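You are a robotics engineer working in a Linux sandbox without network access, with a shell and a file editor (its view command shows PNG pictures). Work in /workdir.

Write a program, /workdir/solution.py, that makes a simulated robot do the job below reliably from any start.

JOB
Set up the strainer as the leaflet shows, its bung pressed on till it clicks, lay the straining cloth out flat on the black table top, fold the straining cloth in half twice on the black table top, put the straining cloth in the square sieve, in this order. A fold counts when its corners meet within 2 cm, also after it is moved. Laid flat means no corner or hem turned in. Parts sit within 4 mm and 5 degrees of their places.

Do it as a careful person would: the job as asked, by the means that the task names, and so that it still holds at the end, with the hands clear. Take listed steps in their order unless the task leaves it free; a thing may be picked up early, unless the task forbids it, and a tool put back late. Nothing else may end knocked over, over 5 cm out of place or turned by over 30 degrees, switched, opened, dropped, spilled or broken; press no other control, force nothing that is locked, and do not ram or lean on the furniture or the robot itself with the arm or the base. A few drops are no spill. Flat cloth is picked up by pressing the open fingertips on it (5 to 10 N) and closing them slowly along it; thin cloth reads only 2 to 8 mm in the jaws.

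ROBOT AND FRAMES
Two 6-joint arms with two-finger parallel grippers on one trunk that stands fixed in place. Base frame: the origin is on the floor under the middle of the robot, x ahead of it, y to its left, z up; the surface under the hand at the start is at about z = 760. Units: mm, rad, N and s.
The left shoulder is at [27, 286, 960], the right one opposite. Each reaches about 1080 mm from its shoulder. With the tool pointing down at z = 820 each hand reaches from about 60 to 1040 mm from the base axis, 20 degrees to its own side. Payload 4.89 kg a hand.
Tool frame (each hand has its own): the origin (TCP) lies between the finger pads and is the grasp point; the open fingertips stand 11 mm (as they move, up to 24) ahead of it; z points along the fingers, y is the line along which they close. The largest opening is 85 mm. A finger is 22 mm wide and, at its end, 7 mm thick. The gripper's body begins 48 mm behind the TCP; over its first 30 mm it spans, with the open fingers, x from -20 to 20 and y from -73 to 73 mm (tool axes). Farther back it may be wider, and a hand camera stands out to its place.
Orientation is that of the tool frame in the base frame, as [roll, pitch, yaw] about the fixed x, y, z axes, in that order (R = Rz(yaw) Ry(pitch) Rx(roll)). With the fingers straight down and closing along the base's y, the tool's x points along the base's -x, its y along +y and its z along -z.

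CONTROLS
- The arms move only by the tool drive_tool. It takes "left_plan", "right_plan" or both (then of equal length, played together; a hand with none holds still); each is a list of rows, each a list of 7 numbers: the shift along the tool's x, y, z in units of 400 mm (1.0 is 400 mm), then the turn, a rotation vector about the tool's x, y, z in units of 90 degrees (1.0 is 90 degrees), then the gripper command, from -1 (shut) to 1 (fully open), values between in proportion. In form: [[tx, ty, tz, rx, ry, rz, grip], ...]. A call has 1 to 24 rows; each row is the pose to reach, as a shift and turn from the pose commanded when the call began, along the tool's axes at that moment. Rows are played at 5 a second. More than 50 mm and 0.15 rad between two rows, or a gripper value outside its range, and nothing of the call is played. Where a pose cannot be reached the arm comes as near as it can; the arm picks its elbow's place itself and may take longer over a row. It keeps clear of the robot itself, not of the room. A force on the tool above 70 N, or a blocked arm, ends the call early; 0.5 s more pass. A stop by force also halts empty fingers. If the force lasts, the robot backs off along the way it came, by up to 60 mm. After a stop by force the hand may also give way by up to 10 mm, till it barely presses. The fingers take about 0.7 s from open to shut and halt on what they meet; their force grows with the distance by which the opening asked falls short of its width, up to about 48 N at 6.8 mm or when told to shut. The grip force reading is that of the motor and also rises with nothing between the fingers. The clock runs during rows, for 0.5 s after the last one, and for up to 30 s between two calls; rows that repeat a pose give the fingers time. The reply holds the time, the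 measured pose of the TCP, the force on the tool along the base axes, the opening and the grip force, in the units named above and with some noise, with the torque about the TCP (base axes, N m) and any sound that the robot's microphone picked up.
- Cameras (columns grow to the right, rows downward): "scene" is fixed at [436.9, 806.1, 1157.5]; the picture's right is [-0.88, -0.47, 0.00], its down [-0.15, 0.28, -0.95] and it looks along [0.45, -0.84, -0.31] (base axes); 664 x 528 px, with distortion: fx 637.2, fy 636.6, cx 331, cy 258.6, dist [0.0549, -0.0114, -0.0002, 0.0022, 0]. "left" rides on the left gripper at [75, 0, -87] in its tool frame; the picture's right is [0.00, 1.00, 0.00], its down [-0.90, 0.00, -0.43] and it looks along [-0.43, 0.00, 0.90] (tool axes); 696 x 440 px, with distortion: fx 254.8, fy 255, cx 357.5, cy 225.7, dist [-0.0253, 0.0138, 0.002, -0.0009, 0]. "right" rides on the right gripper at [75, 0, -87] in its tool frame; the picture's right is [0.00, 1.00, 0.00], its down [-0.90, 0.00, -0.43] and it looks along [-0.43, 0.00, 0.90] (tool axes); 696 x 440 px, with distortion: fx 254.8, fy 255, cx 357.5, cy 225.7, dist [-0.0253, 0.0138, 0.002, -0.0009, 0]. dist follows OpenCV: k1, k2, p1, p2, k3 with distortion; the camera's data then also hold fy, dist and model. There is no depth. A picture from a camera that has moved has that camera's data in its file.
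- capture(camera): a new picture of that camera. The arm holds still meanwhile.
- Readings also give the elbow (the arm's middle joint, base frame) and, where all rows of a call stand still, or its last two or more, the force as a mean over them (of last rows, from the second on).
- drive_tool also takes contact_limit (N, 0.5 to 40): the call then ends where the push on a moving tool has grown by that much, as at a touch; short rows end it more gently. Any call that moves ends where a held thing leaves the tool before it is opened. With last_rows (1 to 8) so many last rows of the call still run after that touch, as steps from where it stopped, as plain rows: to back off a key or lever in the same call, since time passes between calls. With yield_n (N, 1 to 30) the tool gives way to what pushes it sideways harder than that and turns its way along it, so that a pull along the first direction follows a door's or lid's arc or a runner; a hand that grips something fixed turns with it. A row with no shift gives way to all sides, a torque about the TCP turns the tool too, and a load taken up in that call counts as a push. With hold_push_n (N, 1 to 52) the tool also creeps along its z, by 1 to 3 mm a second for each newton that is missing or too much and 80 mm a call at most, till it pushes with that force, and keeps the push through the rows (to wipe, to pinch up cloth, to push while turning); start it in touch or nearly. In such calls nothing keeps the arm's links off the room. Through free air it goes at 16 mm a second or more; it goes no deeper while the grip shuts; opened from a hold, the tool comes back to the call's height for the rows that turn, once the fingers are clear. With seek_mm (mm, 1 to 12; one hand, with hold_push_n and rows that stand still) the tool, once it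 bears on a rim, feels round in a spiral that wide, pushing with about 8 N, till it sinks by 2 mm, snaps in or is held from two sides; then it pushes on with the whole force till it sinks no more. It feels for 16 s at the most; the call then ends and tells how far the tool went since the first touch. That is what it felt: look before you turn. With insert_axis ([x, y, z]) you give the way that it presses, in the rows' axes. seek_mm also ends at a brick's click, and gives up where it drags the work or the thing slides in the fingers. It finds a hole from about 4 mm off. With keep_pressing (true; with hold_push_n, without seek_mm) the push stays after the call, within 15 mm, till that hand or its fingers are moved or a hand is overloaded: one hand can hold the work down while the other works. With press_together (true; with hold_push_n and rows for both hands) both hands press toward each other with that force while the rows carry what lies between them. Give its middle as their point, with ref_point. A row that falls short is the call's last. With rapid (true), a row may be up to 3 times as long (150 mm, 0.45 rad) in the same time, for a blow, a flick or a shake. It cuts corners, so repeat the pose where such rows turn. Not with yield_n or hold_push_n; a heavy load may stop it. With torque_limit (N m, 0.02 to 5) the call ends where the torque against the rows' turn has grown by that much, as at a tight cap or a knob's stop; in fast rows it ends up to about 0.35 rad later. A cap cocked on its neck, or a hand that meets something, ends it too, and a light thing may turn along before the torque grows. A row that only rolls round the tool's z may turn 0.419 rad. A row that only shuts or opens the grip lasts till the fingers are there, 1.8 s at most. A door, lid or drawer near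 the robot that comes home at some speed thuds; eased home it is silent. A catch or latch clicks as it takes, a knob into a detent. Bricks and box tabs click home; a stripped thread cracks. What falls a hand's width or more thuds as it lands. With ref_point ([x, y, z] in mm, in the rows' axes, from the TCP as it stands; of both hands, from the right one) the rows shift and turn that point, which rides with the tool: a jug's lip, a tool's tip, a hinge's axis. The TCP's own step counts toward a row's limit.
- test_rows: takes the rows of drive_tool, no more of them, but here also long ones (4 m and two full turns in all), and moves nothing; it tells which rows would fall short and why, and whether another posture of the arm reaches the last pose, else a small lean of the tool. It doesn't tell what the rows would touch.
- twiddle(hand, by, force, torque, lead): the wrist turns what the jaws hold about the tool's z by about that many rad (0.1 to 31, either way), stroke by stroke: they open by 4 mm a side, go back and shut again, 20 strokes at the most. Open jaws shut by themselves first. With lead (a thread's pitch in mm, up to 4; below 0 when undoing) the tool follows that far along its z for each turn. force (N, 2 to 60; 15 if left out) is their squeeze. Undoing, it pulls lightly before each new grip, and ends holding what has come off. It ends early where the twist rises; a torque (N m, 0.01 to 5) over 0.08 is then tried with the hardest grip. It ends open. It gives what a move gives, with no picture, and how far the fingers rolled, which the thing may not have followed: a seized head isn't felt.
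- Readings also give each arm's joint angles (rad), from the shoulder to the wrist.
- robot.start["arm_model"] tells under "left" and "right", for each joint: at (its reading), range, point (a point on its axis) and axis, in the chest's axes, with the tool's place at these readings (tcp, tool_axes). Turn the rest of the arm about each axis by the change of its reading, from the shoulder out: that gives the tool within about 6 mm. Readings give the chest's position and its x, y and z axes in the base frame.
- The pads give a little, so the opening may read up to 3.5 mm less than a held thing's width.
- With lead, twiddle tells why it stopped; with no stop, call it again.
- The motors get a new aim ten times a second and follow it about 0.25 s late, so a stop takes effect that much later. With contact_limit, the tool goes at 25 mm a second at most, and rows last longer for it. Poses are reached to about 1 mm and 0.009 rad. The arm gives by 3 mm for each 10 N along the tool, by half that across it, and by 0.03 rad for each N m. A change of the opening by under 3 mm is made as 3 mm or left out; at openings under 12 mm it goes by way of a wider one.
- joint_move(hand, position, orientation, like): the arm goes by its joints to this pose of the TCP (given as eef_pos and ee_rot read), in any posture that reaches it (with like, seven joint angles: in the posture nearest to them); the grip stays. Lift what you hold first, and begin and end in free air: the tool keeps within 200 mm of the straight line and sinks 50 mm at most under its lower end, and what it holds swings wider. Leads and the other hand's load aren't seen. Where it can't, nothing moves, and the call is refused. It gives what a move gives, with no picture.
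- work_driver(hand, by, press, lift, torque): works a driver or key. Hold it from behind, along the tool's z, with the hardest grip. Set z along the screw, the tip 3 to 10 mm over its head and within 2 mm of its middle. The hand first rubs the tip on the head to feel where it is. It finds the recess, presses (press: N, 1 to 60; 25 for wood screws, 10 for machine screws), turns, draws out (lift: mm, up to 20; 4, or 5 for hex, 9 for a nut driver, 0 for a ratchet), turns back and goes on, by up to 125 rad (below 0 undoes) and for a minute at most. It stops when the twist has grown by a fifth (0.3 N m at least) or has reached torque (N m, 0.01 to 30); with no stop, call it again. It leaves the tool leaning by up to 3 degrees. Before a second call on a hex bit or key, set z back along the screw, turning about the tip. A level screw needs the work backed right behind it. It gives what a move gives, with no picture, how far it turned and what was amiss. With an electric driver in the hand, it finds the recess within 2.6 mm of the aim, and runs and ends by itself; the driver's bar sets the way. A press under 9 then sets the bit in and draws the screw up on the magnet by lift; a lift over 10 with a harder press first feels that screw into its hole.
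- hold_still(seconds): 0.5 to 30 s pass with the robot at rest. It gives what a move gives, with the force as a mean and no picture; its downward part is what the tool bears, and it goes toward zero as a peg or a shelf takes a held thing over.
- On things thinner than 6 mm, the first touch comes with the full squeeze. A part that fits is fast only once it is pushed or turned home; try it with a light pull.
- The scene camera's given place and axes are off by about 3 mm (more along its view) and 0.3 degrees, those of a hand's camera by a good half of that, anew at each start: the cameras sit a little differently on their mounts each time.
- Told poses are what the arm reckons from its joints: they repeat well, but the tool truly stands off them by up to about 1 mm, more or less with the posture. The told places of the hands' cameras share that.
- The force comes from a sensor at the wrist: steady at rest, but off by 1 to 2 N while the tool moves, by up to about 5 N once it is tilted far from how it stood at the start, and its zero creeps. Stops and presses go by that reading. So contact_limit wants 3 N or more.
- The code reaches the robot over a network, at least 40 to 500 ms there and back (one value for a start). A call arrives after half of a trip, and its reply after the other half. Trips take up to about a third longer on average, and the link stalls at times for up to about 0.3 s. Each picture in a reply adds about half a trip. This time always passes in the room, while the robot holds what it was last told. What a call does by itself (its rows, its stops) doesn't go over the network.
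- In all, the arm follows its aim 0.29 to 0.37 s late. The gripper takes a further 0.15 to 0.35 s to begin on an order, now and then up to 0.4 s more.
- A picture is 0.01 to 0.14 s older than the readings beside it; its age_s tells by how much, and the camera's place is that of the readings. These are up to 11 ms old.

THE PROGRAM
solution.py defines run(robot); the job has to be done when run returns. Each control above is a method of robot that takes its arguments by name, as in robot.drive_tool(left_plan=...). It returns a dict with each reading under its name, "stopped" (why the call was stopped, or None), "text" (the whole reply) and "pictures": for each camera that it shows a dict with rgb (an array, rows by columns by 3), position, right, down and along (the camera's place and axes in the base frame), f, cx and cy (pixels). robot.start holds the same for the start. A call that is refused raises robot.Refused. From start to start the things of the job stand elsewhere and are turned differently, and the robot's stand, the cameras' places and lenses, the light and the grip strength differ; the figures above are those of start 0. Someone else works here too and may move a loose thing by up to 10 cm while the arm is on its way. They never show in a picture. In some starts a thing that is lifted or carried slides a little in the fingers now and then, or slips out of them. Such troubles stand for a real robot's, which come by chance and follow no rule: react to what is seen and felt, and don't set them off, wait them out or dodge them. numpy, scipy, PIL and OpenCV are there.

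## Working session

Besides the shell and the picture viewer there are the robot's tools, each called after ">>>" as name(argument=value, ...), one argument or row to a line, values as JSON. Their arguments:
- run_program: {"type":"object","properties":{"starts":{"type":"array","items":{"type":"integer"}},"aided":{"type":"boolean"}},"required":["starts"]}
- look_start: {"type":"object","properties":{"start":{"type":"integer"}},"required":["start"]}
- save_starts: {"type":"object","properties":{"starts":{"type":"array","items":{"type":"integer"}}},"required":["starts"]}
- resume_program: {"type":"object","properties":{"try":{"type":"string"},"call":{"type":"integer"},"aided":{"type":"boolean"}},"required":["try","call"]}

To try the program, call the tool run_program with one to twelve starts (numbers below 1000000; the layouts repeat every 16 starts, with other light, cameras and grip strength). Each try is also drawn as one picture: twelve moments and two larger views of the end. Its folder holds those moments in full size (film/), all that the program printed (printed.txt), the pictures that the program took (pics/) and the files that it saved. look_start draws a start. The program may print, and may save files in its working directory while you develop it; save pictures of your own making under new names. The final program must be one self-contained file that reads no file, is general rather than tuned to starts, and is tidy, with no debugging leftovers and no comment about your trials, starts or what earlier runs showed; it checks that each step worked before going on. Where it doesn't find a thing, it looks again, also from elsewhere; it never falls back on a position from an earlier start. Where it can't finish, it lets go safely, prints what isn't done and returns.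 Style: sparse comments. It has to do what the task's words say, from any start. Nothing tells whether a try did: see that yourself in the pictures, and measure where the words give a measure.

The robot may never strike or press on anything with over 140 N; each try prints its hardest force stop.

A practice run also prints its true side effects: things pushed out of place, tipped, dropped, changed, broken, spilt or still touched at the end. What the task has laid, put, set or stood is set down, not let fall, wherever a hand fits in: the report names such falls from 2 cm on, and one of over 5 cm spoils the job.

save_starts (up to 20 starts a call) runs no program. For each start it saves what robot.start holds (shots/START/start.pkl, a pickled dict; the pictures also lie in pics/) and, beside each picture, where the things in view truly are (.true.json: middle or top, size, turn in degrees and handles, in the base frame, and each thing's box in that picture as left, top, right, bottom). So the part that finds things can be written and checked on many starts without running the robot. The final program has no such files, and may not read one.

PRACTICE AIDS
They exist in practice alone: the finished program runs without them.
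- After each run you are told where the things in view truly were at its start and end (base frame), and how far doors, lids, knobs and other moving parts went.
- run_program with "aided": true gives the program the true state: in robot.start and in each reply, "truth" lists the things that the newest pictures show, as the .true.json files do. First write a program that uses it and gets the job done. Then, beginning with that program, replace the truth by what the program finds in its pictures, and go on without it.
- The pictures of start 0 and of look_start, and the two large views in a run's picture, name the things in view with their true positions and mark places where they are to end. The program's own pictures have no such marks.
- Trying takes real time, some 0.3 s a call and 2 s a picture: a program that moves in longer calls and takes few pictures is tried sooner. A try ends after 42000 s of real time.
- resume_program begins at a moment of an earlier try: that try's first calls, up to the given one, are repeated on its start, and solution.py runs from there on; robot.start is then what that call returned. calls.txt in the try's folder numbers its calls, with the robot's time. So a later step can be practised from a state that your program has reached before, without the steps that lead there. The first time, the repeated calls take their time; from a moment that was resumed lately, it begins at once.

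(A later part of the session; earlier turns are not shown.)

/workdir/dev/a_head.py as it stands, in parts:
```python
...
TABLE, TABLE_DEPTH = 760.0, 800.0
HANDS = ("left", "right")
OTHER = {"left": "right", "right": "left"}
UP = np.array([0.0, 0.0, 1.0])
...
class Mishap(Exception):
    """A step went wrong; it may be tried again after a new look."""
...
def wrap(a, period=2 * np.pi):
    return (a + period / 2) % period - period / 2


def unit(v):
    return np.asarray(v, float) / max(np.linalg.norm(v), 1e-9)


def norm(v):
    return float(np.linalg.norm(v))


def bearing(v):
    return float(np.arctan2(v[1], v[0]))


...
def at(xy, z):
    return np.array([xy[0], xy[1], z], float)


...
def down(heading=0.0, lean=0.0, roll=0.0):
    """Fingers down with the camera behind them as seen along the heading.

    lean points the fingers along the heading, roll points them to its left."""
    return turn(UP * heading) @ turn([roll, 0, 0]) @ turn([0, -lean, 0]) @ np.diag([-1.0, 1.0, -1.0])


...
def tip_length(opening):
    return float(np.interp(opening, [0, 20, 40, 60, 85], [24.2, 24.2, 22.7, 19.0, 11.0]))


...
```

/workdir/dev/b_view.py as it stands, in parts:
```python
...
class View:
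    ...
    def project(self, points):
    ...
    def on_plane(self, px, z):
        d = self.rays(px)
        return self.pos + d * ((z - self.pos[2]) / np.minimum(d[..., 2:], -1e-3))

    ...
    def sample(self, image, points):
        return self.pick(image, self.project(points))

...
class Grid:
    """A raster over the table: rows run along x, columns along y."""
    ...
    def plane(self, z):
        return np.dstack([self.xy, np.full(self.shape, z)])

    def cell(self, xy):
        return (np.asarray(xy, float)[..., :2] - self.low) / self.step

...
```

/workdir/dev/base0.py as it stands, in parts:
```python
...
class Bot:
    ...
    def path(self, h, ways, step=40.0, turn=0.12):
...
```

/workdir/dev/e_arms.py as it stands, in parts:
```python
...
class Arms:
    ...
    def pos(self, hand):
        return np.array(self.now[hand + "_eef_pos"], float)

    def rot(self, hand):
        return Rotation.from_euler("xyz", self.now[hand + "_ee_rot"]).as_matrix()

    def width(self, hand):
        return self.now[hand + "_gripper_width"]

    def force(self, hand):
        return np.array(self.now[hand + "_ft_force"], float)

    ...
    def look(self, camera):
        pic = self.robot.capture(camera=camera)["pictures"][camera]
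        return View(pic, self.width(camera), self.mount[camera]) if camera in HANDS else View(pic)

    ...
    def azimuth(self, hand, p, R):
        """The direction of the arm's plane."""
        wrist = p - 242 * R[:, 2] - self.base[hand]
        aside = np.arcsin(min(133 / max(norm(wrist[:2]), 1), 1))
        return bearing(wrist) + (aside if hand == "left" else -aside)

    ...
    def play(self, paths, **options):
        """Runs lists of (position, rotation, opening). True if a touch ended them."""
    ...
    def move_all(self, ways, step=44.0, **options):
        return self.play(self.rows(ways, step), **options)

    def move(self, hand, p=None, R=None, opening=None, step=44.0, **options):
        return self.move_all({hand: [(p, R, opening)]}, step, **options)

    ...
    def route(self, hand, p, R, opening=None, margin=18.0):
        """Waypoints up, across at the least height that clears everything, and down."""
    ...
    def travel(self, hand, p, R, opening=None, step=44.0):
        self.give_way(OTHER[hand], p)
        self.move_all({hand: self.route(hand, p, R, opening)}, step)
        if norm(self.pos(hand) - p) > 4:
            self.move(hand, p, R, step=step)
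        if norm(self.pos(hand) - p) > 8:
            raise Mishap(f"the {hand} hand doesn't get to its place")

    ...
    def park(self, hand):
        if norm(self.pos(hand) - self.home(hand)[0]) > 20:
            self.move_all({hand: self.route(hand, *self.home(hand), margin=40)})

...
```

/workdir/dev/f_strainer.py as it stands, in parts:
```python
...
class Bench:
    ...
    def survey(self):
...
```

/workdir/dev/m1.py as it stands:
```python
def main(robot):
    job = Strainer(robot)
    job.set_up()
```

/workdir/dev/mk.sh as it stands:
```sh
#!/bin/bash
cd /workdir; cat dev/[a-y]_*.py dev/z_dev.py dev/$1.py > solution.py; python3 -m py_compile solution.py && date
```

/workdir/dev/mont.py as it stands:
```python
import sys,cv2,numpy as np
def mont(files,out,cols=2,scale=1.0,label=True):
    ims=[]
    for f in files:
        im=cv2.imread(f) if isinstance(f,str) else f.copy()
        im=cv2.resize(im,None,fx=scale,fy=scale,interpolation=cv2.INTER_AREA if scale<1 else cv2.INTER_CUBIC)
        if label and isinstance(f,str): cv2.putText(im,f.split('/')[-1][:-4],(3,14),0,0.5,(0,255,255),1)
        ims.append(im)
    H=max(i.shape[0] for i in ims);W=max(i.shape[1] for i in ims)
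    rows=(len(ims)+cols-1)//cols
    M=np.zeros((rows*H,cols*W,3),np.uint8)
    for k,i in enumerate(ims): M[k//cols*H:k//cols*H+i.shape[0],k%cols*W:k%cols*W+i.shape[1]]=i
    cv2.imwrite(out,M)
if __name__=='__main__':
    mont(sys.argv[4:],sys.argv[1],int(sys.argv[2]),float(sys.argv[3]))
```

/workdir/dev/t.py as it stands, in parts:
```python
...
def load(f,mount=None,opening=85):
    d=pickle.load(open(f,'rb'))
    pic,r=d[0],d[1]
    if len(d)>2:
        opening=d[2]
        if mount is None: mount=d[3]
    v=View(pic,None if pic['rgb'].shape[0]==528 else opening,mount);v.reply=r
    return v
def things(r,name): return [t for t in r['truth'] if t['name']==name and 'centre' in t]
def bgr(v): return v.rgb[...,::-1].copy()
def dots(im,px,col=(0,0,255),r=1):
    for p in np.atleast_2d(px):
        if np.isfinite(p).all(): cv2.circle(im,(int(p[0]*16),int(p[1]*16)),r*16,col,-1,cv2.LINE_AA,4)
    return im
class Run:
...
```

View /workdir/runs/010_start0/film.png

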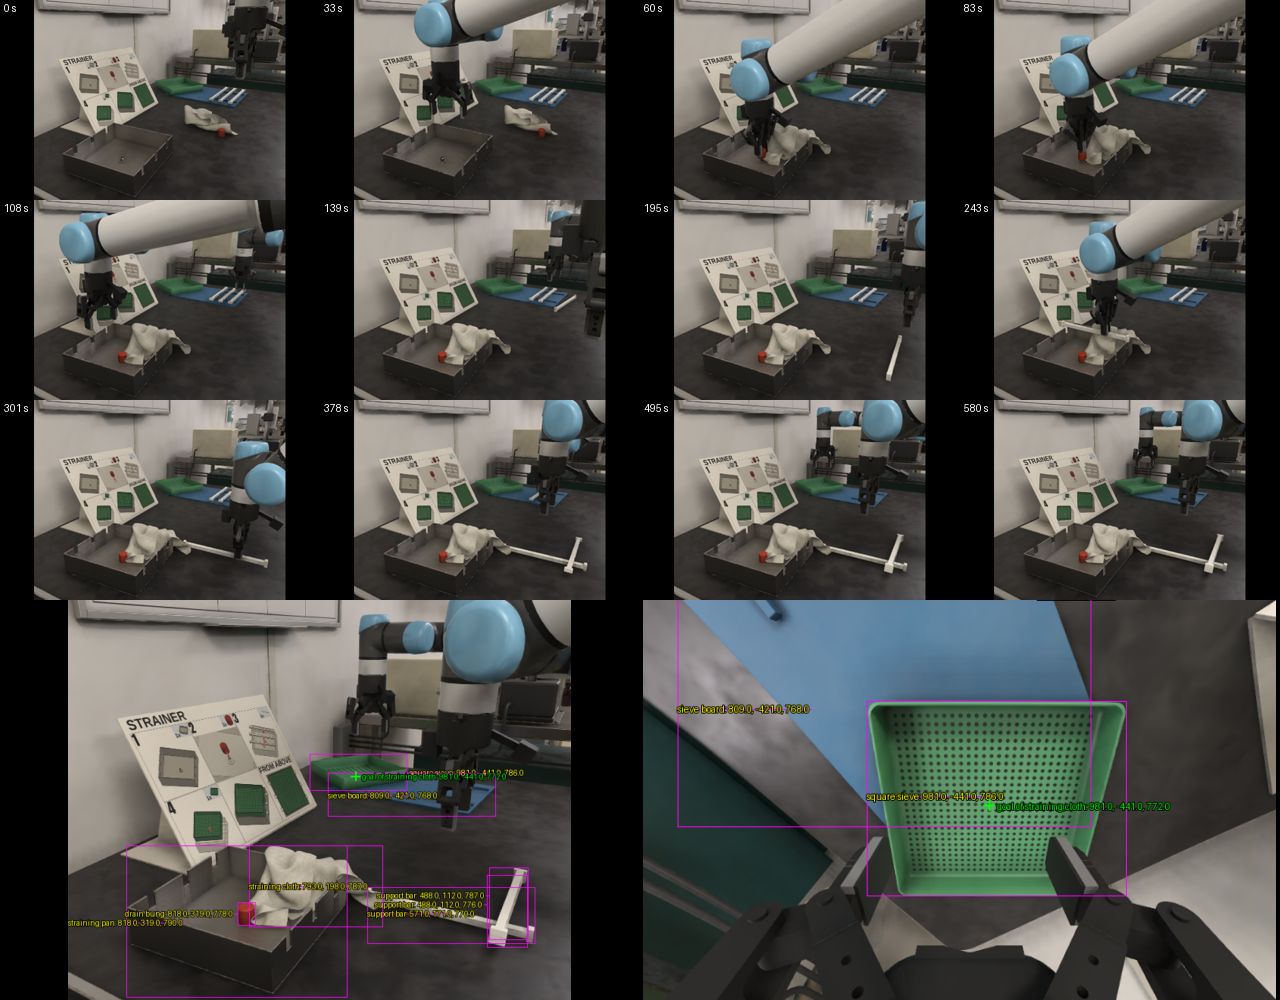

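```bash
cd /workdir; ls runs/007_start1/pics | tail -8; cat dev/exp0.py; python3 - <<'E'
import sys; sys.path.insert(0,'dev')
from mont import mont
import glob,cv2
f=sorted(glob.glob('runs/004_start1/pics/*.png'))[-2:]+sorted(glob.glob('runs/007_start1/pics/*.png'))[-4:]
mont([cv2.imread(x) for x in f],'tmp/a.png',3,.7)
E
```

```text
075_left.json
075_left.png
083_right.json
083_right.png
090_scene.json
090_scene.png
095_left.json
095_left.png

def brief(b, h, tag=""):
    r = b.last
    print(tag, h, "t", r["time"], "pos", r[h + "_eef_pos"], "F", r[h + "_ft_force"], "w", r[h + "_gripper_width"], "gf", r[h + "_grasp_force"], (r["stopped"] or "")[:60])

def cloth(b, cam="scene", tag=""):
    r = b.robot.capture(camera=cam)
    b.n += 1
    pickle.dump((r["pictures"][cam], {k: v for k, v in r.items() if k != "pictures"}), open(f"p_{b.n:02d}_{tag or cam}.pkl", "wb"))
    c = things(r, "straining cloth")
    if c:
        K = np.array(c[0]["own_corners"])
        print("  cloth", tag, K.astype(int).tolist(), "top", c[0]["top_z"], "open", c[0]["lies_open"], "sides", np.linalg.norm(K - np.roll(K, -1, 0), axis=1).round().tolist())
        return K

def pinch(b, h, p, R, g0=40, push=7):
    tip = R[:, 2] * 23
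    b.go(h, [p[0], p[1], 860] - tip, R, g0)
    b.go(h, [p[0], p[1], 775] - tip, R)
    b.play({h: b.path(h, [([p[0], p[1], 750] - tip,)], 4)}, contact_limit=4)
    P, R = b.pos(h), b.rot(h)
    b.play({h: [(P, R, g) for g in (g0, g0, g0, *np.arange(g0 - 5, 0, -5), 0, 0, 0)]}, hold_push_n=push); brief(b, h, "pinch")

def both(b, ways, step=25, **kw):
    paths = {h: [] for h in ways}
    cur = {h: (b.pos(h), b.rot(h), b.grip[h]) for h in ways}
    for i in range(len(next(iter(ways.values())))):
        n = 1; seg = {}
        for h in ways:
            w = ways[h][i]; p0, R0, g0 = cur[h]
            p = p0 if w[0] is None else np.array(w[0], float)
            R = R0 if len(w) < 2 or w[1] is None else w[1]
            g = g0 if len(w) < 3 or w[2] is None else w[2]
            v = Rot.from_matrix(R0.T @ R).as_rotvec()
            n = int(max(n, np.ceil(np.linalg.norm(p - p0) / step), np.ceil(np.linalg.norm(v) / 0.12)))
            seg[h] = (p0, R0, p, v, g); cur[h] = (p, R, g)
        for h, (p0, R0, p, v, g) in seg.items():
            paths[h] += [(p0 + (p - p0) * k / n, R0 @ Rot.from_rotvec(v * k / n).as_matrix(), g) for k in range(1, n + 1)]
    return b.play(paths, **kw)

def over(b, h, c, tag, z=1130):
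    b.go(h, [c[0] - 20, c[1], z], down(0), 85)
    return cloth(b, h, tag)

def grab(b, h, p, R, g0=40, push=7, lift=30):
    tip = R[:, 2] * 23
    far = np.linalg.norm(b.pos(h)[:2] - np.array(p[:2])) > 30
    b.play({h: b.path(h, ([([p[0], p[1], 840] - tip, R, g0)] if far else []) + [([p[0], p[1], 772] - tip, R, g0)])})
    b.play({h: b.path(h, [([p[0], p[1], 750] - tip,)], 4)}, contact_limit=4)
    P, R = b.pos(h), b.rot(h)
    b.play({h: [(P, R, g) for g in (g0, g0, *np.arange(g0 - 5, 0, -5), 0, 0, 0, 0)]}, hold_push_n=push); brief(b, h, "pinch")
    b.go(h, b.pos(h) + [0, 0, lift], step=12); brief(b, h, "lifted")
    return b.width(h) > 0.3
```

View /workdir/tmp/a.png

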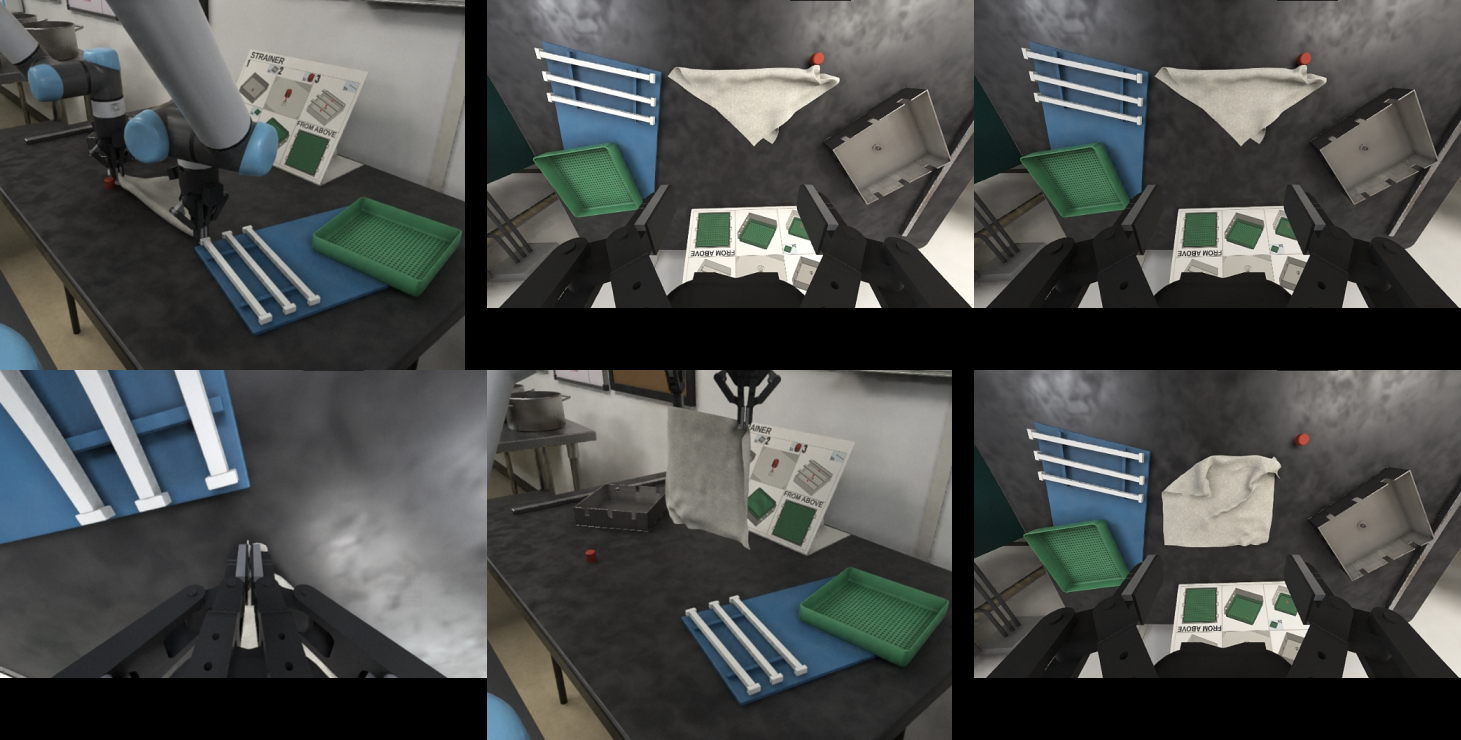

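```bash
cd /workdir; cat > dev/z_dev.py <<'E'


import pickle, builtins, traceback, time, os, re
np.set_printoptions(precision=2, suppress=True, linewidth=200)
_S = {"t": 0.0, "n": 0, "meta": [], "calls": 0}
_m = re.search(r"start(\d+)", os.getcwd())
START = int(_m.group(1)) if _m else -1

def print(*a, **k):
    with open("log.txt", "a") as f:
        builtins.print(f"[{_S['calls']} {_S['t']:.0f}s p{_S['n']}]", *a, file=f)

class Spy:
    def __init__(self, robot):
        self._r, self.start, self.Refused = robot, robot.start, robot.Refused
        self.truth = robot.start.get("truth")
        if "arm_model" not in self.start or "left_eef_pos" not in self.start:
            self.start = dict(self.hold_still(seconds=0.5))
            self.start["arm_model"] = {"left": {"point": [[60, 420, 0]]}, "right": {"point": [[60, -420, 0]]}} if not BASES else {h: {"point": [BASES[h]]} for h in HANDS}
    def __getattr__(self, name):
        f = getattr(self._r, name)
        def call(**k):
            r = f(**k)
            _S["calls"] += 1
            _S["t"] = r.get("time", _S["t"])
            if name == "capture":
                self.truth = r.get("truth"); self.pic = r["pictures"][k["camera"]]
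            extra = [l for l in r["text"].split("\n") if not l.startswith(("left", "right", "chest", "time", "taken")) and "as much as was" not in l]
            if extra: print("   >>", " | ".join(extra)[:300])
            return r
        return call

_look = Arms.look
def _look2(self, camera):
    v = _look(self, camera)
    _S["n"] += 1
    pic = {k: x for k, x in self.robot.pic.items() if k != "rgb"}
    _S["meta"].append(dict(pic=pic, cam=camera, opening=self.width(camera) if camera in HANDS else None, mount=self.mount.get(camera),
                           truth=self.robot.truth, call=_S["calls"], tag=_S.pop("tag", None), now={k: x for k, x in self.now.items() if k not in ("pictures", "text", "truth", "arm_model")}))
    pickle.dump(_S["meta"], open("meta.pkl", "wb"))
    v.truth = self.robot.truth
    for t in v.truth or []:
        if t["name"] == "straining cloth" and _S.get("cloth"):
            K = np.array(t["own_corners"])
            print("   truth", K.astype(int).tolist(), t["top_z"], t["lies_open"], np.linalg.norm(K - np.roll(K, -1, 0), axis=1).astype(int))
    return v
Arms.look = _look2

def run(robot):
    try:
        main(Spy(robot))
    except BaseException:
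        print(traceback.format_exc())
        builtins.print(traceback.format_exc().splitlines()[-1])

E
python3 - <<'E'
import pickle
s=pickle.load(open('/workdir/shots/1/start.pkl','rb'))
print({h:s['arm_model'][h]['point'][0] for h in ('left','right')}, s['chest position'])
for k in range(0,16,3):
    s=pickle.load(open(f'/workdir/shots/{k}/start.pkl','rb'));print(s['arm_model']['left']['point'][0],s['chest position'])
print(s['arm_model']['left'])
E
sed -n 40,75p runs/007_start1/calls.txt | cut -c1-150
```

```text
{'left': [60.0, 420.0, 0.0], 'right': [60.0, -420.0, 0.0]} [0.1, -0.1, 960.0]
[60.0, 420.0, 0.0] [-0.0, -0.1, 960.0]
[60.0, 420.0, 0.0] [-0.0, -0.1, 960.2]
[60.0, 420.0, 0.0] [-0.2, -0.2, 960.1]
[60.0, 420.0, 0.0] [-0.3, 0.0, 960.2]
[60.0, 420.0, 0.0] [-0.1, -0.1, 960.0]
[60.0, 420.0, 0.0] [0.0, 0.3, 959.9]
{'at': [-0.08238, 0.21433, 0.0, 1.68389, 1.89857, 1.57045, -0.08203], 'range': [[-2.96706, 2.96706], [-1.65806, 1.95477], [0.0, 0.0], [0.03491, 2.86234], [-1.15192, 4.76475], [-2.96706, 2.96706], [-3.05433, 3.05433]], 'point': [[60.0, 420.0, 0.0], [71.4, 282.5, 0.0], [71.4, 282.5, 0.0], [150.7, 420.5, 415.3], [520.6, 451.0, 289.2], [531.0, 324.4, 289.2], [630.7, 332.6, 189.2]], 'axis': [[0.0, 0.0, -1.0], [-0.0823, 0.9966, 0.0], [0.0, 0.0, 0.0], [-0.0823, 0.9966, 0.0], [0.0823, -0.9966, 0.0], [0.9966, 0.0823, 0.0003], [-0.0003, 0.0004, 1.0]], 'slides': [False, False, False, False, False, False, False], 'tcp': [630.8, 332.6, 47.1], 'tool_axes': [[-1.0, -0.0003, -0.0003], [-0.0003, 1.0, -0.0004], [0.0003, -0.0004, -1.0]]}
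40 77.6 s drive_tool
41 84.0 s drive_tool
42 86.6 s drive_tool
43 88.0 s drive_tool
44 89.9 s drive_tool
45 93.9 s drive_tool
46 99.5 s drive_tool
47 100.7 s drive_tool
48 100.9 s capture
49 105.7 s drive_tool
50 105.8 s capture
51 109.2 s drive_tool
52 112.8 s drive_tool
53 116.4 s drive_tool
54 116.6 s capture
55 119.1 s drive_tool
56 122.3 s drive_tool
57 124.2 s drive_tool
58 139.0 s drive_tool
59 140.4 s drive_tool
60 140.6 s capture
61 143.5 s drive_tool
62 145.3 s drive_tool
63 155.7 s drive_tool
64 157.2 s drive_tool
65 161.2 s drive_tool
66 161.3 s capture
67 166.2 s drive_tool
68 170.3 s drive_tool
69 172.8 s drive_tool
70 173.0 s capture
```

```bash
cd /workdir; sed -i 's/self.start\["arm_model"\] = .*/self.start["arm_model"] = {"left": {"point": [[60, 420, 0]]}, "right": {"point": [[60, -420, 0]]}}/' dev/z_dev.py
cat > dev/exp1.py <<'E'

class X(Bench):
    def corners(self, tag=None, camera="scene"):
        _S["tag"] = tag
        if tag: print("==", tag)
        v = self.arms.look(camera)
        return np.array([t for t in v.truth if t["name"] == "straining cloth"][0]["own_corners"])

    def over(self, tag, c, hand="left", height=330):
        a = self.arms
        a.park(OTHER[hand])
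        a.travel(hand, at(c, TABLE + height - 87) + [10, 0, 0], down(), 85.0)
        return self.corners(tag, hand)

    def touch_pose(self, q, R, opening):
        edge = 11 * np.clip(-R[2, 0] / 0.3, -1, 1)
        return at(q, TABLE) - R @ [edge, 0, tip_length(opening)] + UP * (11 - abs(edge)) * abs(R[2, 0])

    def approach(self, grips):
        a = self.arms
        a.move_all({h: a.route(h, self.touch_pose(q, R, g) + UP * 60, R, g) for h, (q, R, g) in grips.items()})
        a.move_all({h: [(self.touch_pose(q, R, g) + UP * 14, R)] for h, (q, R, g) in grips.items()}, 25.0)

    def pinch(self, hand, q, R, g, bias=0.0, push=7):
        a = self.arms
        p = self.touch_pose(q, R, g)
        a.move(hand, p - UP * 8, R, step=4.0, contact_limit=4)
        p = a.pos(hand)
        gs = [g, g, *np.arange(g - 5, 0, -5), 0, 0, 0, 0]
        shift = [0, 0, 0] + [(g - x) / 2 * bias for x in gs[2:-1]]
        a.play({hand: [(p + R[:, 1] * s, R, x) for s, x in zip(shift, gs)]}, hold_push_n=push, insert_axis=(R.T @ -UP).tolist())
        print("pinch", hand, a.pos(hand), a.width(hand), a.now[hand + "_grasp_force"], a.force(hand))
        a.move(hand, a.pos(hand) + UP * 5)
        return a.width(hand) > 0.3

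    def release(self, hands, g=30, spread=False):
        a = self.arms
        if spread:
            for h in hands:
                a.move(h, a.pos(h) - UP * 15, step=4.0, contact_limit=4)
                p, R = a.pos(h), a.rot(h)
                a.play({h: [(p, R, x) for x in (0, *np.arange(5, g + 1, 5), g, g)]}, hold_push_n=spread, insert_axis=(R.T @ -UP).tolist())
        else:
            a.play({h: [(a.pos(h), a.rot(h), x) for x in (8, 16, 24, g, g, g)] for h in hands})
        a.move_all({h: [(a.pos(h) + UP * 70,)] for h in hands}, 15.0)

    def corner_grip(self, K, i, inward, depth=30, g=50, hand="left"):
        heading = bearing(inward)
        q = K[i, :2] + unit(inward[:2]) * depth
        if abs(wrap(heading - self.arms.azimuth(hand, at(q, 790), down()))) > 2.6:
            heading += np.pi
        return q, down(heading), g

    def hang_one(self, hand, K, i, start, end):
        a = self.arms
        centre = np.array([t for t in self.arms.robot.truth if t["name"] == "straining cloth"][0]["centre"])
        grip = self.corner_grip(K, i, centre - K[i], 22, 50, hand)
        self.approach({hand: grip})
        if not self.pinch(hand, *grip):
            raise Mishap("empty")
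        R = down(bearing(start - end))
        a.move(hand, at((a.pos(hand) + start) / 2, TABLE + 250), R, step=30.0)
        a.move(hand, at(start, TABLE + 440), step=30.0)
        self.corners("hang")
        a.move_all({hand: [(at(start + (end - start) * 0.9, TABLE + 60),), (at(end, TABLE + 30),)]}, 25.0)
        self.release([hand])

    def lift_pair(self, grips, middle, v, height):
        """v: the way the hands will go when laying"""
        a = self.arms
        self.approach(grips)
        for h in HANDS:
            if not self.pinch(h, *grips[h]):
                raise Mishap("empty " + h)
        n = np.cross(UP, v) * np.sign(np.cross(UP, v)[1])
        span = min(norm(a.pos("left") - a.pos("right")), 230)
        span = max(span, 170)
        a.move_all({h: [(a.pos(h) + UP * 50 + s * unit(a.pos("right") - a.pos("left")) * 5,)] for h, s in zip(HANDS, (1, -1))}, 20.0)
        Rs = {}
        for h, s in zip(HANDS, (1, -1)):
            Rs[h] = down(bearing(-s * n - v))
        a.move_all({h: [(at(middle + s * n * span / 2, TABLE + height), Rs[h])] for h, s in zip(HANDS, (1, -1))}, 25.0)
        hit = a.move_all({h: [(at(middle + s * n * 215, TABLE + height), Rs[h])] for h, s in zip(HANDS, (1, -1))}, 3.0, contact_limit=3.5)
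        span = norm(a.pos("left") - a.pos("right"))
        print("stretch", hit, span, a.force("left"), a.force("right"), a.width("left"), a.width("right"))
        return n, span, Rs

    def lay_pair(self, middle, end, n, span, Rs, height, drag=30, low=30, spread=False, g=30):
        a = self.arms
        v = unit(end - middle)
        ways = {h: [(at(middle + s * n * span / 2, TABLE + height), Rs[h]),
                    (at(end - v * drag + s * n * span / 2, TABLE + low + 15), Rs[h]),
                    (at(end + s * n * span / 2, TABLE + low), Rs[h])] for h, s in zip(HANDS, (1, -1))}
        a.move_all(ways, 18.0)
        print("laid", a.force("left"), a.force("right"))
        self.corners("laid")
        self.release(HANDS, g, spread)

    def pair(self, K, i, j, inward, depth=28, g=50):
        if K[i, 1] < K[j, 1]:
            i, j = j, i
        return {"left": self.corner_grip(K, i, inward(i), depth, g, "left"), "right": self.corner_grip(K, j, inward(j), depth, g, "right")}

E
cat > dev/m2.py <<'E'

def main(robot):
    _S["cloth"] = True
    variant = START // 16
    job = X(robot); a = job.arms
    job.survey()
    job.table.things.pop("cloth", None)
    K = job.corners("start")
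    job.hang_one("left", K, 3, np.array([620., -120, 0]), np.array([570., 270, 0]))
    K = job.over("cone", [560, 60])
    v = np.array([-1., 0, 0])
    grips = job.pair(K, 1, 3, lambda i: K[(i + 2) % 4] - K[i], 25)
    mid, end = np.array([700., 60, 0]), np.array([450., 60, 0])
    n, span, Rs = job.lift_pair(grips, mid, v, 260)
    job.lay_pair(mid, end, n, span - 8, {h: down(bearing(-s * n)) for h, s in zip(HANDS, (1, -1))}, 245)
    K = job.over("triangle", [560, 60])
    top = 0 if K[0, 2] > K[2, 2] else 2
    if abs(K[0, 2] - K[2, 2]) < 1.5: top = 0 if K[0, 0] < K[2, 0] else 2
    base = 1 if variant % 2 else 3
    inward = lambda i: unit((K[(i + 1) % 4] - K[i]) * [1, 1, 0]) + unit((K[i - 1] - K[i]) * [1, 1, 0]) if i == top else unit(K[(i + 2) % 4] - K[i]) + unit(K[top] - K[i])
    mid, end = np.array([720., 50, 0]), np.array([420., 50, 0])
    n, span, Rs = job.lift_pair(job.pair(K, top, base, inward, 28), mid, v, 330)
    job.corners("hang")
    job.lay_pair(mid, end, n, span - 6, Rs, 315, spread=[0, 3, 6][variant % 3], g=50)
    K = job.over("sheet", [560, 60])
E
sed -i 's#dev/z_dev.py dev/$1.py#dev/z_dev.py $(for m in "$@"; do echo dev/$m.py; done)#' dev/mk.sh; cat dev/mk.sh; mv dev/exp0.py dev/old_exp0.py; dev/mk.sh exp1 m2; ls dev
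```

```text
#!/bin/bash
cd /workdir; cat dev/[a-y]_*.py dev/z_dev.py $(for m in "$@"; do echo dev/$m.py; done) > solution.py; python3 -m py_compile solution.py && date
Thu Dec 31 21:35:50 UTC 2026
a_head.py
b_view.py
base0.py
c_parts.py
cam0.py
d_table.py
e_arms.py
exp1.py
f_strainer.py
free.py
m1.py
m2.py
mk.sh
mont.py
old_exp0.py
t.py
z_dev.py
```

>>> run_program(
  starts=[1,17,33,49,65,81],
  aided=true,
)

```text
start 1: the program ran to its end; ended at 166 s after 60 calls; force stops 0; side effects: none; picture: runs/011_start1/film.png
truly, at the start (base frame, mm): straining pan middle [667.0, 469.0, 790.0], turned -141.0 degrees; support bar middle [472.0, -221.0, 781.0], turned -104.0 degrees; support bar middle [516.0, -232.0, 781.0], turned -104.0 degrees; support bar middle [561.0, -243.0, 781.0], turned -104.0 degrees; square sieve middle [766.0, -334.0, 786.0], turned -81.0 degrees; drain bung middle [481.0, 263.0, 772.0], turned 53.0 degrees; straining cloth middle [673.0, 99.0, 778.0], its own corners [[666.0, 79.0, 761.0], [748.0, 36.0, 774.0], [768.0, 136.0, 761.0], [573.0, 140.0, 761.0]], 28% lying open; black table top top [675.0, 150.0, 760.0], turned 0.0 degrees; square sieve top [766.0, -334.0, 772.0], turned -81.0 degrees; sieve board middle [635.0, -261.0, 768.0], turned -104.0 degrees
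truly, at the end (base frame, mm): straining pan middle [667.0, 469.0, 790.0], turned -141.0 degrees; support bar middle [470.0, -219.0, 781.0], turned -108.0 degrees; support bar middle [516.0, -232.0, 781.0], turned -104.0 degrees; support bar middle [561.0, -243.0, 781.0], turned -104.0 degrees; square sieve middle [766.0, -334.0, 786.0], turned -81.0 degrees; drain bung middle [484.0, 270.0, 772.0], turned 57.0 degrees; straining cloth middle [542.0, 42.0, 766.0], its own corners [[730.0, 136.0, 765.0], [637.0, -124.0, 781.0], [348.0, -38.0, 761.0], [492.0, 116.0, 761.0]], 78% lying open; black table top top [675.0, 150.0, 760.0], turned 0.0 degrees; square sieve top [766.0, -334.0, 772.0], turned -81.0 degrees; sieve board middle [635.0, -261.0, 768.0], turned -104.0 degrees; strainer leaflet middle [974.0, 144.0, 893.0], turned -88.0 degrees

start 17: the program ran to its end; ended at 172 s after 63 calls; force stops 0; side effects: none; picture: runs/011_start17/film.png
truly, at the start (base frame, mm): straining pan middle [667.0, 469.0, 790.0], turned -141.0 degrees; support bar middle [472.0, -221.0, 781.0], turned -104.0 degrees; support bar middle [516.0, -232.0, 781.0], turned -104.0 degrees; support bar middle [561.0, -243.0, 781.0], turned -104.0 degrees; square sieve middle [766.0, -334.0, 786.0], turned -81.0 degrees; drain bung middle [481.0, 263.0, 772.0], turned 53.0 degrees; straining cloth middle [673.0, 99.0, 778.0], its own corners [[666.0, 79.0, 761.0], [748.0, 36.0, 774.0], [768.0, 136.0, 761.0], [573.0, 140.0, 761.0]], 28% lying open; black table top top [675.0, 150.0, 760.0], turned 0.0 degrees; square sieve top [766.0, -334.0, 772.0], turned -81.0 degrees; sieve board middle [635.0, -261.0, 768.0], turned -104.0 degrees; aluminium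 guide bar middle [700.0, 680.0, 769.0], turned -2.0 degrees
truly, at the end (base frame, mm): straining pan middle [667.0, 469.0, 790.0], turned -141.0 degrees; support bar middle [472.0, -221.0, 781.0], turned -104.0 degrees; support bar middle [516.0, -232.0, 781.0], turned -104.0 degrees; support bar middle [561.0, -243.0, 781.0], turned -104.0 degrees; square sieve middle [766.0, -334.0, 786.0], turned -81.0 degrees; drain bung middle [481.0, 263.0, 772.0], turned 53.0 degrees; straining cloth middle [492.0, 34.0, 765.0], its own corners [[635.0, -112.0, 765.0], [456.0, -97.0, 781.0], [399.0, 191.0, 769.0], [593.0, 194.0, 761.0]], 66% lying open; black table top top [675.0, 150.0, 760.0], turned 0.0 degrees; square sieve top [766.0, -334.0, 772.0], turned -81.0 degrees; sieve board middle [635.0, -261.0, 768.0], turned -104.0 degrees; strainer leaflet middle [974.0, 144.0, 893.0], turned -88.0 degrees

start 33: the program ran to its end; ended at 170 s after 64 calls; force stops 0; side effects: none; picture: runs/011_start33/film.png
truly, at the start (base frame, mm): straining pan middle [667.0, 469.0, 790.0], turned -141.0 degrees; support bar middle [472.0, -221.0, 781.0], turned -104.0 degrees; support bar middle [516.0, -232.0, 781.0], turned -104.0 degrees; support bar middle [561.0, -243.0, 781.0], turned -104.0 degrees; square sieve middle [766.0, -334.0, 786.0], turned -81.0 degrees; drain bung middle [481.0, 263.0, 772.0], turned 53.0 degrees; straining cloth middle [673.0, 99.0, 778.0], its own corners [[666.0, 79.0, 761.0], [748.0, 36.0, 774.0], [768.0, 136.0, 761.0], [573.0, 140.0, 761.0]], 28% lying open; black table top top [675.0, 150.0, 760.0], turned 0.0 degrees; square sieve top [766.0, -334.0, 772.0], turned -81.0 degrees; sieve board middle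 [635.0, -261.0, 768.0], turned -104.0 degrees; aluminium guide bar middle [700.0, 680.0, 769.0], turned -2.0 degrees; strainer leaflet middle [974.0, 144.0, 893.0], turned -88.0 degrees
truly, at the end (base frame, mm): straining pan middle [667.0, 469.0, 790.0], turned -141.0 degrees; support bar middle [472.0, -221.0, 781.0], turned -104.0 degrees; support bar middle [516.0, -232.0, 781.0], turned -104.0 degrees; support bar middle [561.0, -243.0, 781.0], turned -104.0 degrees; square sieve middle [766.0, -334.0, 786.0], turned -81.0 degrees; drain bung middle [481.0, 263.0, 772.0], turned 53.0 degrees; straining cloth middle [428.0, 24.0, 772.0], its own corners [[422.0, 38.0, 761.0], [363.0, -2.0, 761.0], [550.0, -7.0, 762.0], [429.0, 177.0, 761.0]], 28% lying open; black table top top [675.0, 150.0, 760.0], turned 0.0 degrees; square sieve top [766.0, -334.0, 772.0], turned -81.0 degrees; sieve board middle [635.0, -261.0, 768.0], turned -104.0 degrees; strainer leaflet middle [974.0, 144.0, 893.0], turned -88.0 degrees

start 49: the program ran to its end; ended at 174 s after 60 calls; force stops 0; side effects: none; picture: runs/011_start49/film.png
truly, at the start (base frame, mm): straining pan middle [667.0, 469.0, 790.0], turned -141.0 degrees; support bar middle [472.0, -221.0, 781.0], turned -104.0 degrees; support bar middle [516.0, -232.0, 781.0], turned -104.0 degrees; support bar middle [561.0, -243.0, 781.0], turned -104.0 degrees; square sieve middle [766.0, -334.0, 786.0], turned -81.0 degrees; drain bung middle [481.0, 263.0, 772.0], turned 53.0 degrees; straining cloth middle [673.0, 99.0, 778.0], its own corners [[666.0, 79.0, 761.0], [748.0, 36.0, 774.0], [768.0, 136.0, 761.0], [573.0, 140.0, 761.0]], 28% lying open; square sieve top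 [766.0, -334.0, 772.0], turned -81.0 degrees; sieve board middle [635.0, -261.0, 768.0], turned -104.0 degrees
truly, at the end (base frame, mm): straining pan middle [667.0, 469.0, 790.0], turned -141.0 degrees; support bar middle [434.0, -214.0, 770.0], turned -99.0 degrees; support bar middle [518.0, -231.0, 781.0], turned -104.0 degrees; support bar middle [562.0, -243.0, 781.0], turned -104.0 degrees; square sieve middle [767.0, -334.0, 786.0], turned -81.0 degrees; drain bung middle [481.0, 263.0, 772.0], turned 53.0 degrees; straining cloth middle [457.0, 122.0, 767.0], its own corners [[420.0, 176.0, 789.0], [433.0, -68.0, 775.0], [441.0, 171.0, 795.0], [610.0, 202.0, 777.0]], 40% lying open; black table top top [675.0, 150.0, 760.0], turned 0.0 degrees; square sieve top [767.0, -334.0, 772.0], turned -81.0 degrees; sieve board middle [636.0, -261.0, 768.0], turned -104.0 degrees; strainer leaflet middle [974.0, 144.0, 893.0], turned -88.0 degrees

start 65: the program ran to its end; ended at 172 s after 63 calls; force stops 0; side effects: none; picture: runs/011_start65/film.png
truly, at the start (base frame, mm): straining pan middle [667.0, 469.0, 790.0], turned -141.0 degrees; support bar middle [472.0, -221.0, 781.0], turned -104.0 degrees; support bar middle [516.0, -232.0, 781.0], turned -104.0 degrees; support bar middle [561.0, -243.0, 781.0], turned -104.0 degrees; square sieve middle [766.0, -334.0, 786.0], turned -81.0 degrees; drain bung middle [481.0, 263.0, 772.0], turned 53.0 degrees; straining cloth middle [673.0, 99.0, 778.0], its own corners [[666.0, 79.0, 761.0], [748.0, 36.0, 774.0], [768.0, 136.0, 761.0], [573.0, 140.0, 761.0]], 28% lying open; black table top top [675.0, 150.0, 760.0], turned 0.0 degrees; square sieve top [766.0, -334.0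, 772.0], turned -81.0 degrees; sieve board middle [635.0, -261.0, 768.0], turned -104.0 degrees
truly, at the end (base frame, mm): straining pan middle [667.0, 469.0, 790.0], turned -141.0 degrees; support bar middle [472.0, -221.0, 781.0], turned -104.0 degrees; support bar middle [516.0, -232.0, 781.0], turned -104.0 degrees; support bar middle [561.0, -243.0, 781.0], turned -104.0 degrees; square sieve middle [766.0, -334.0, 786.0], turned -81.0 degrees; drain bung middle [481.0, 263.0, 772.0], turned 53.0 degrees; straining cloth middle [495.0, 68.0, 767.0], its own corners [[651.0, 188.0, 762.0], [625.0, -56.0, 761.0], [422.0, -18.0, 770.0], [392.0, 156.0, 781.0]], 62% lying open; black table top top [675.0, 150.0, 760.0], turned 0.0 degrees; square sieve top [766.0, -334.0, 772.0], turned -81.0 degrees; sieve board middle [635.0, -261.0, 768.0], turned -104.0 degrees; strainer leaflet middle [974.0, 144.0, 893.0], turned -88.0 degrees

start 81: the program ran to its end; ended at 182 s after 63 calls; force stops 0; side effects: none; picture: runs/011_start81/film.png
truly, at the start (base frame, mm): straining pan middle [667.0, 469.0, 790.0], turned -141.0 degrees; support bar middle [472.0, -221.0, 781.0], turned -104.0 degrees; support bar middle [516.0, -232.0, 781.0], turned -104.0 degrees; support bar middle [561.0, -243.0, 781.0], turned -104.0 degrees; square sieve middle [766.0, -334.0, 786.0], turned -81.0 degrees; drain bung middle [481.0, 263.0, 772.0], turned 53.0 degrees; straining cloth middle [673.0, 99.0, 778.0], its own corners [[666.0, 79.0, 761.0], [748.0, 36.0, 774.0], [768.0, 136.0, 761.0], [573.0, 140.0, 761.0]], 28% lying open; black table top top [675.0, 150.0, 760.0], turned 0.0 degrees; square sieve top [766.0, -334.0, 772.0],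 turned -81.0 degrees; sieve board middle [635.0, -261.0, 768.0], turned -104.0 degrees; aluminium guide bar middle [700.0, 680.0, 769.0], turned -2.0 degrees
truly, at the end (base frame, mm): straining pan middle [667.0, 469.0, 790.0], turned -141.0 degrees; support bar middle [464.0, -219.0, 781.0], turned -106.0 degrees; support bar middle [516.0, -232.0, 781.0], turned -104.0 degrees; support bar middle [561.0, -243.0, 781.0], turned -104.0 degrees; square sieve middle [766.0, -334.0, 786.0], turned -81.0 degrees; drain bung middle [474.0, 271.0, 772.0], turned 25.0 degrees; straining cloth middle [478.0, 17.0, 767.0], its own corners [[597.0, -122.0, 766.0], [480.0, -121.0, 773.0], [414.0, 125.0, 771.0], [584.0, 154.0, 790.0]], 64% lying open; black table top top [675.0, 150.0, 760.0], turned 0.0 degrees; square sieve top [766.0, -334.0, 772.0], turned -81.0 degrees; sieve board middle [635.0, -261.0, 768.0], turned -104.0 degrees; strainer leaflet middle [974.0, 144.0, 893.0], turned -88.0 degrees
```

```bash
cd /workdir; cat >> dev/t.py <<'E'
def topview(v,c,half=230,step=1.6,z=762):
    g=Grid((c[0]-half,c[1]-half),(c[0]+half,c[1]+half),step)
    im=np.ascontiguousarray(v.sample(v.rgb,g.plane(z))[::-1,::-1,::-1])
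    to=lambda xy:(np.array(g.shape)-1-g.cell(xy))[...,::-1]
    return im,to
def sheet(pattern,tags,out='/workdir/tmp/a.png',cols=6,half=230,step=1.8,centre=None):
    ims=[]
    runs=sorted(glob.glob('/workdir/runs/'+pattern),key=lambda d:(d.split('/')[-1][:3],int(d.split('start')[-1])))
    for tag in tags:
        for d in runs:
            r=Run(d)
            for n,m in enumerate(r.meta):
                if m.get('tag')==tag:
                    v=r[n+1];t=[t for t in (v.truth or []) if t['name']=='straining cloth']
                    if m['cam']=='scene':
                        c=v.project(np.array(t[0]['centre'])).astype(int);s=int(half/step)
                        im=cv2.getRectSubPix(bgr(v),(2*s,2*s),(float(c[0]),float(c[1])))
                    else:
                        im,to=topview(v,t[0]['centre'] if t else centre,half,step)
                        for i,k in enumerate(t[0]['own_corners'] if t else []):
                            p=to(v.on_plane(v.project(np.array(k)),762));dots(im,p,(0,0,255),2);cv2.putText(im,str(i),(int(p[0])+3,int(p[1])-3),0,.45,(255,0,0),1)
                    cv2.putText(im,f"{d.split('start')[-1]} {tag} p{n+1}",(3,14),0,.45,(0,255,255),1);ims.append(im)
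    mont(ims,out,cols,1)
E
python3 -c "
exec(open('dev/t.py').read())
sheet('011_*',['cone','triangle','hang','laid','sheet'],cols=6)" ; for s in 1 33 49; do grep -v truth runs/011_start$s/log.txt | cut -c1-150; done; cat dev/mont.py
```

```text
[6 5s p4] == start
[11 33s p5] pinch left [593.9 131.1 786.1] 6.9 10.2 [-0.2 -1.1  7. ]
[14 40s p5] == hang
[20 57s p6] == cone
[25 71s p7] pinch left [591.4 277.3 786.6] 2.4 53.7 [ 0.6 -0.1  5.3]
[28 84s p7] pinch right [644.9  15.6 785.4] 1.2 54.1 [ 0.8 -0.7  6.5]
[32 95s p7] stretch True 339.8025014622465 [-0.6 -2.9  0.7] [ 0.6  2.9 -0.3] 2.4 1.2
[34 102s p7] laid [ 0.3 -1.2  0.5] [0.9 1.2 0.5]
[34 102s p7] == laid
[39 115s p8] == triangle
[44 127s p9] pinch left [474.2 239.4 787. ] 1.5 53.9 [-1.2 -0.7  7.7]
[47 139s p9] pinch right [573.7 132.7 785.3] 2.1 54.0 [0.1 0.1 5.9]
[51 147s p9] stretch True 148.36606754915357 [-1.  -6.8  0.1] [1.4 6.4 0.6] 1.5 1.5
[51 147s p9] == hang
[54 154s p10] laid [-1.1 -5.4  0.5] [2.2 4.9 2. ]
[54 154s p10] == laid
[59 166s p11] == sheet
[6 5s p4] == start
[11 26s p5] pinch left [593.9 131.7 785.6] 2.6 8.0 [-1.6  0.7  7.1]
[14 32s p5] == hang
[20 48s p6] == cone
[25 61s p7] pinch left [580.1 266.3 785.7] 2.6 60.5 [-0.5 -0.9  6. ]
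[28 79s p7] pinch right [636.7  23.6 785.4] 1.9 60.4 [0.5 0.3 6.3]
[32 87s p7] stretch True 286.9025095742454 [-0.3 -2.6 -0.1] [-0.5  2.6  0.5] 1.9 1.9
[34 93s p7] laid [0.9 0.4 0.6] [0.6 0.1 0.7]
[34 93s p7] == laid
[39 111s p8] == triangle
[45 126s p9] pinch left [470.9 204.7 786.2] 2.6 61.1 [0.8 0.7 7.2]
[48 139s p9] pinch right [498.5  -8.8 787. ] 5.1 9.3 [0.6 1.  7. ]
[52 146s p9] stretch True 225.40887293982018 [ 0.  -3.5 -0.6] [-0.4  3.1  0.5] 2.6 2.9
[52 146s p9] == hang
[55 153s p10] laid [ 0.3 -2.1  1.2] [0.7 1.7 4.8]
[55 153s p10] == laid
[63 170s p11] == sheet
[6 5s p4] == start
[11 22s p5] pinch left [593.6 131.4 785.6] 2.3 50.7 [-0.5  0.7  7.5]
[14 28s p5] == hang
[20 46s p6] == cone
[25 59s p7] pinch left [572.6 278.5 784.8] 2.6 51.2 [-0.7  0.3  7.6]
[28 67s p7] pinch right [659.7  27.  785.4] 2.0 50.7 [-0.8 -0.9  6.4]
[32 77s p7] stretch True 328.30080718755477 [-0.4 -1.7  0.1] [-0.2  1.6  0.1] 2.6 1.7
[34 84s p7] laid [ 0.8 -0.2  1.2] [-0.3  0.3  0.4]
[34 84s p7] == laid
[39 102s p8] == triangle
[44 124s p9] pinch left [590.2 139.1 785.3] 2.3 50.9 [ 0.2 -0.7  6.2]
[47 147s p9] pinch right [455.2 -80.3 784.1] 1.7 50.6 [-1.3 -0.9  6.3]
[51 155s p9] stretch True 240.00599992500187 [-0.7 -2.2 -0.2] [-0.3  2.2 -0.4] 2.3 1.7
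[51 155s p9] == hang
[54 162s p10] laid [ 0.5 -0.7  3.4] [ 0.4  0.8 -0.1]
[54 162s p10] == laid
[59 173s p11] == sheet
import sys,cv2,numpy as np
def mont(files,out,cols=2,scale=1.0,label=True):
    ims=[]
    for f in files:
        im=cv2.imread(f) if isinstance(f,str) else f.copy()
        im=cv2.resize(im,None,fx=scale,fy=scale,interpolation=cv2.INTER_AREA if scale<1 else cv2.INTER_CUBIC)
        if label and isinstance(f,str): cv2.putText(im,f.split('/')[-1][:-4],(3,14),0,0.5,(0,255,255),1)
        ims.append(im)
    H=max(i.shape[0] for i in ims);W=max(i.shape[1] for i in ims)
    rows=(len(ims)+cols-1)//cols
    M=np.zeros((rows*H,cols*W,3),np.uint8)
    for k,i in enumerate(ims): M[k//cols*H:k//cols*H+i.shape[0],k%cols*W:k%cols*W+i.shape[1]]=i
    cv2.imwrite(out,M)
if __name__=='__main__':
    mont(sys.argv[4:],sys.argv[1],int(sys.argv[2]),float(sys.argv[3]))
```

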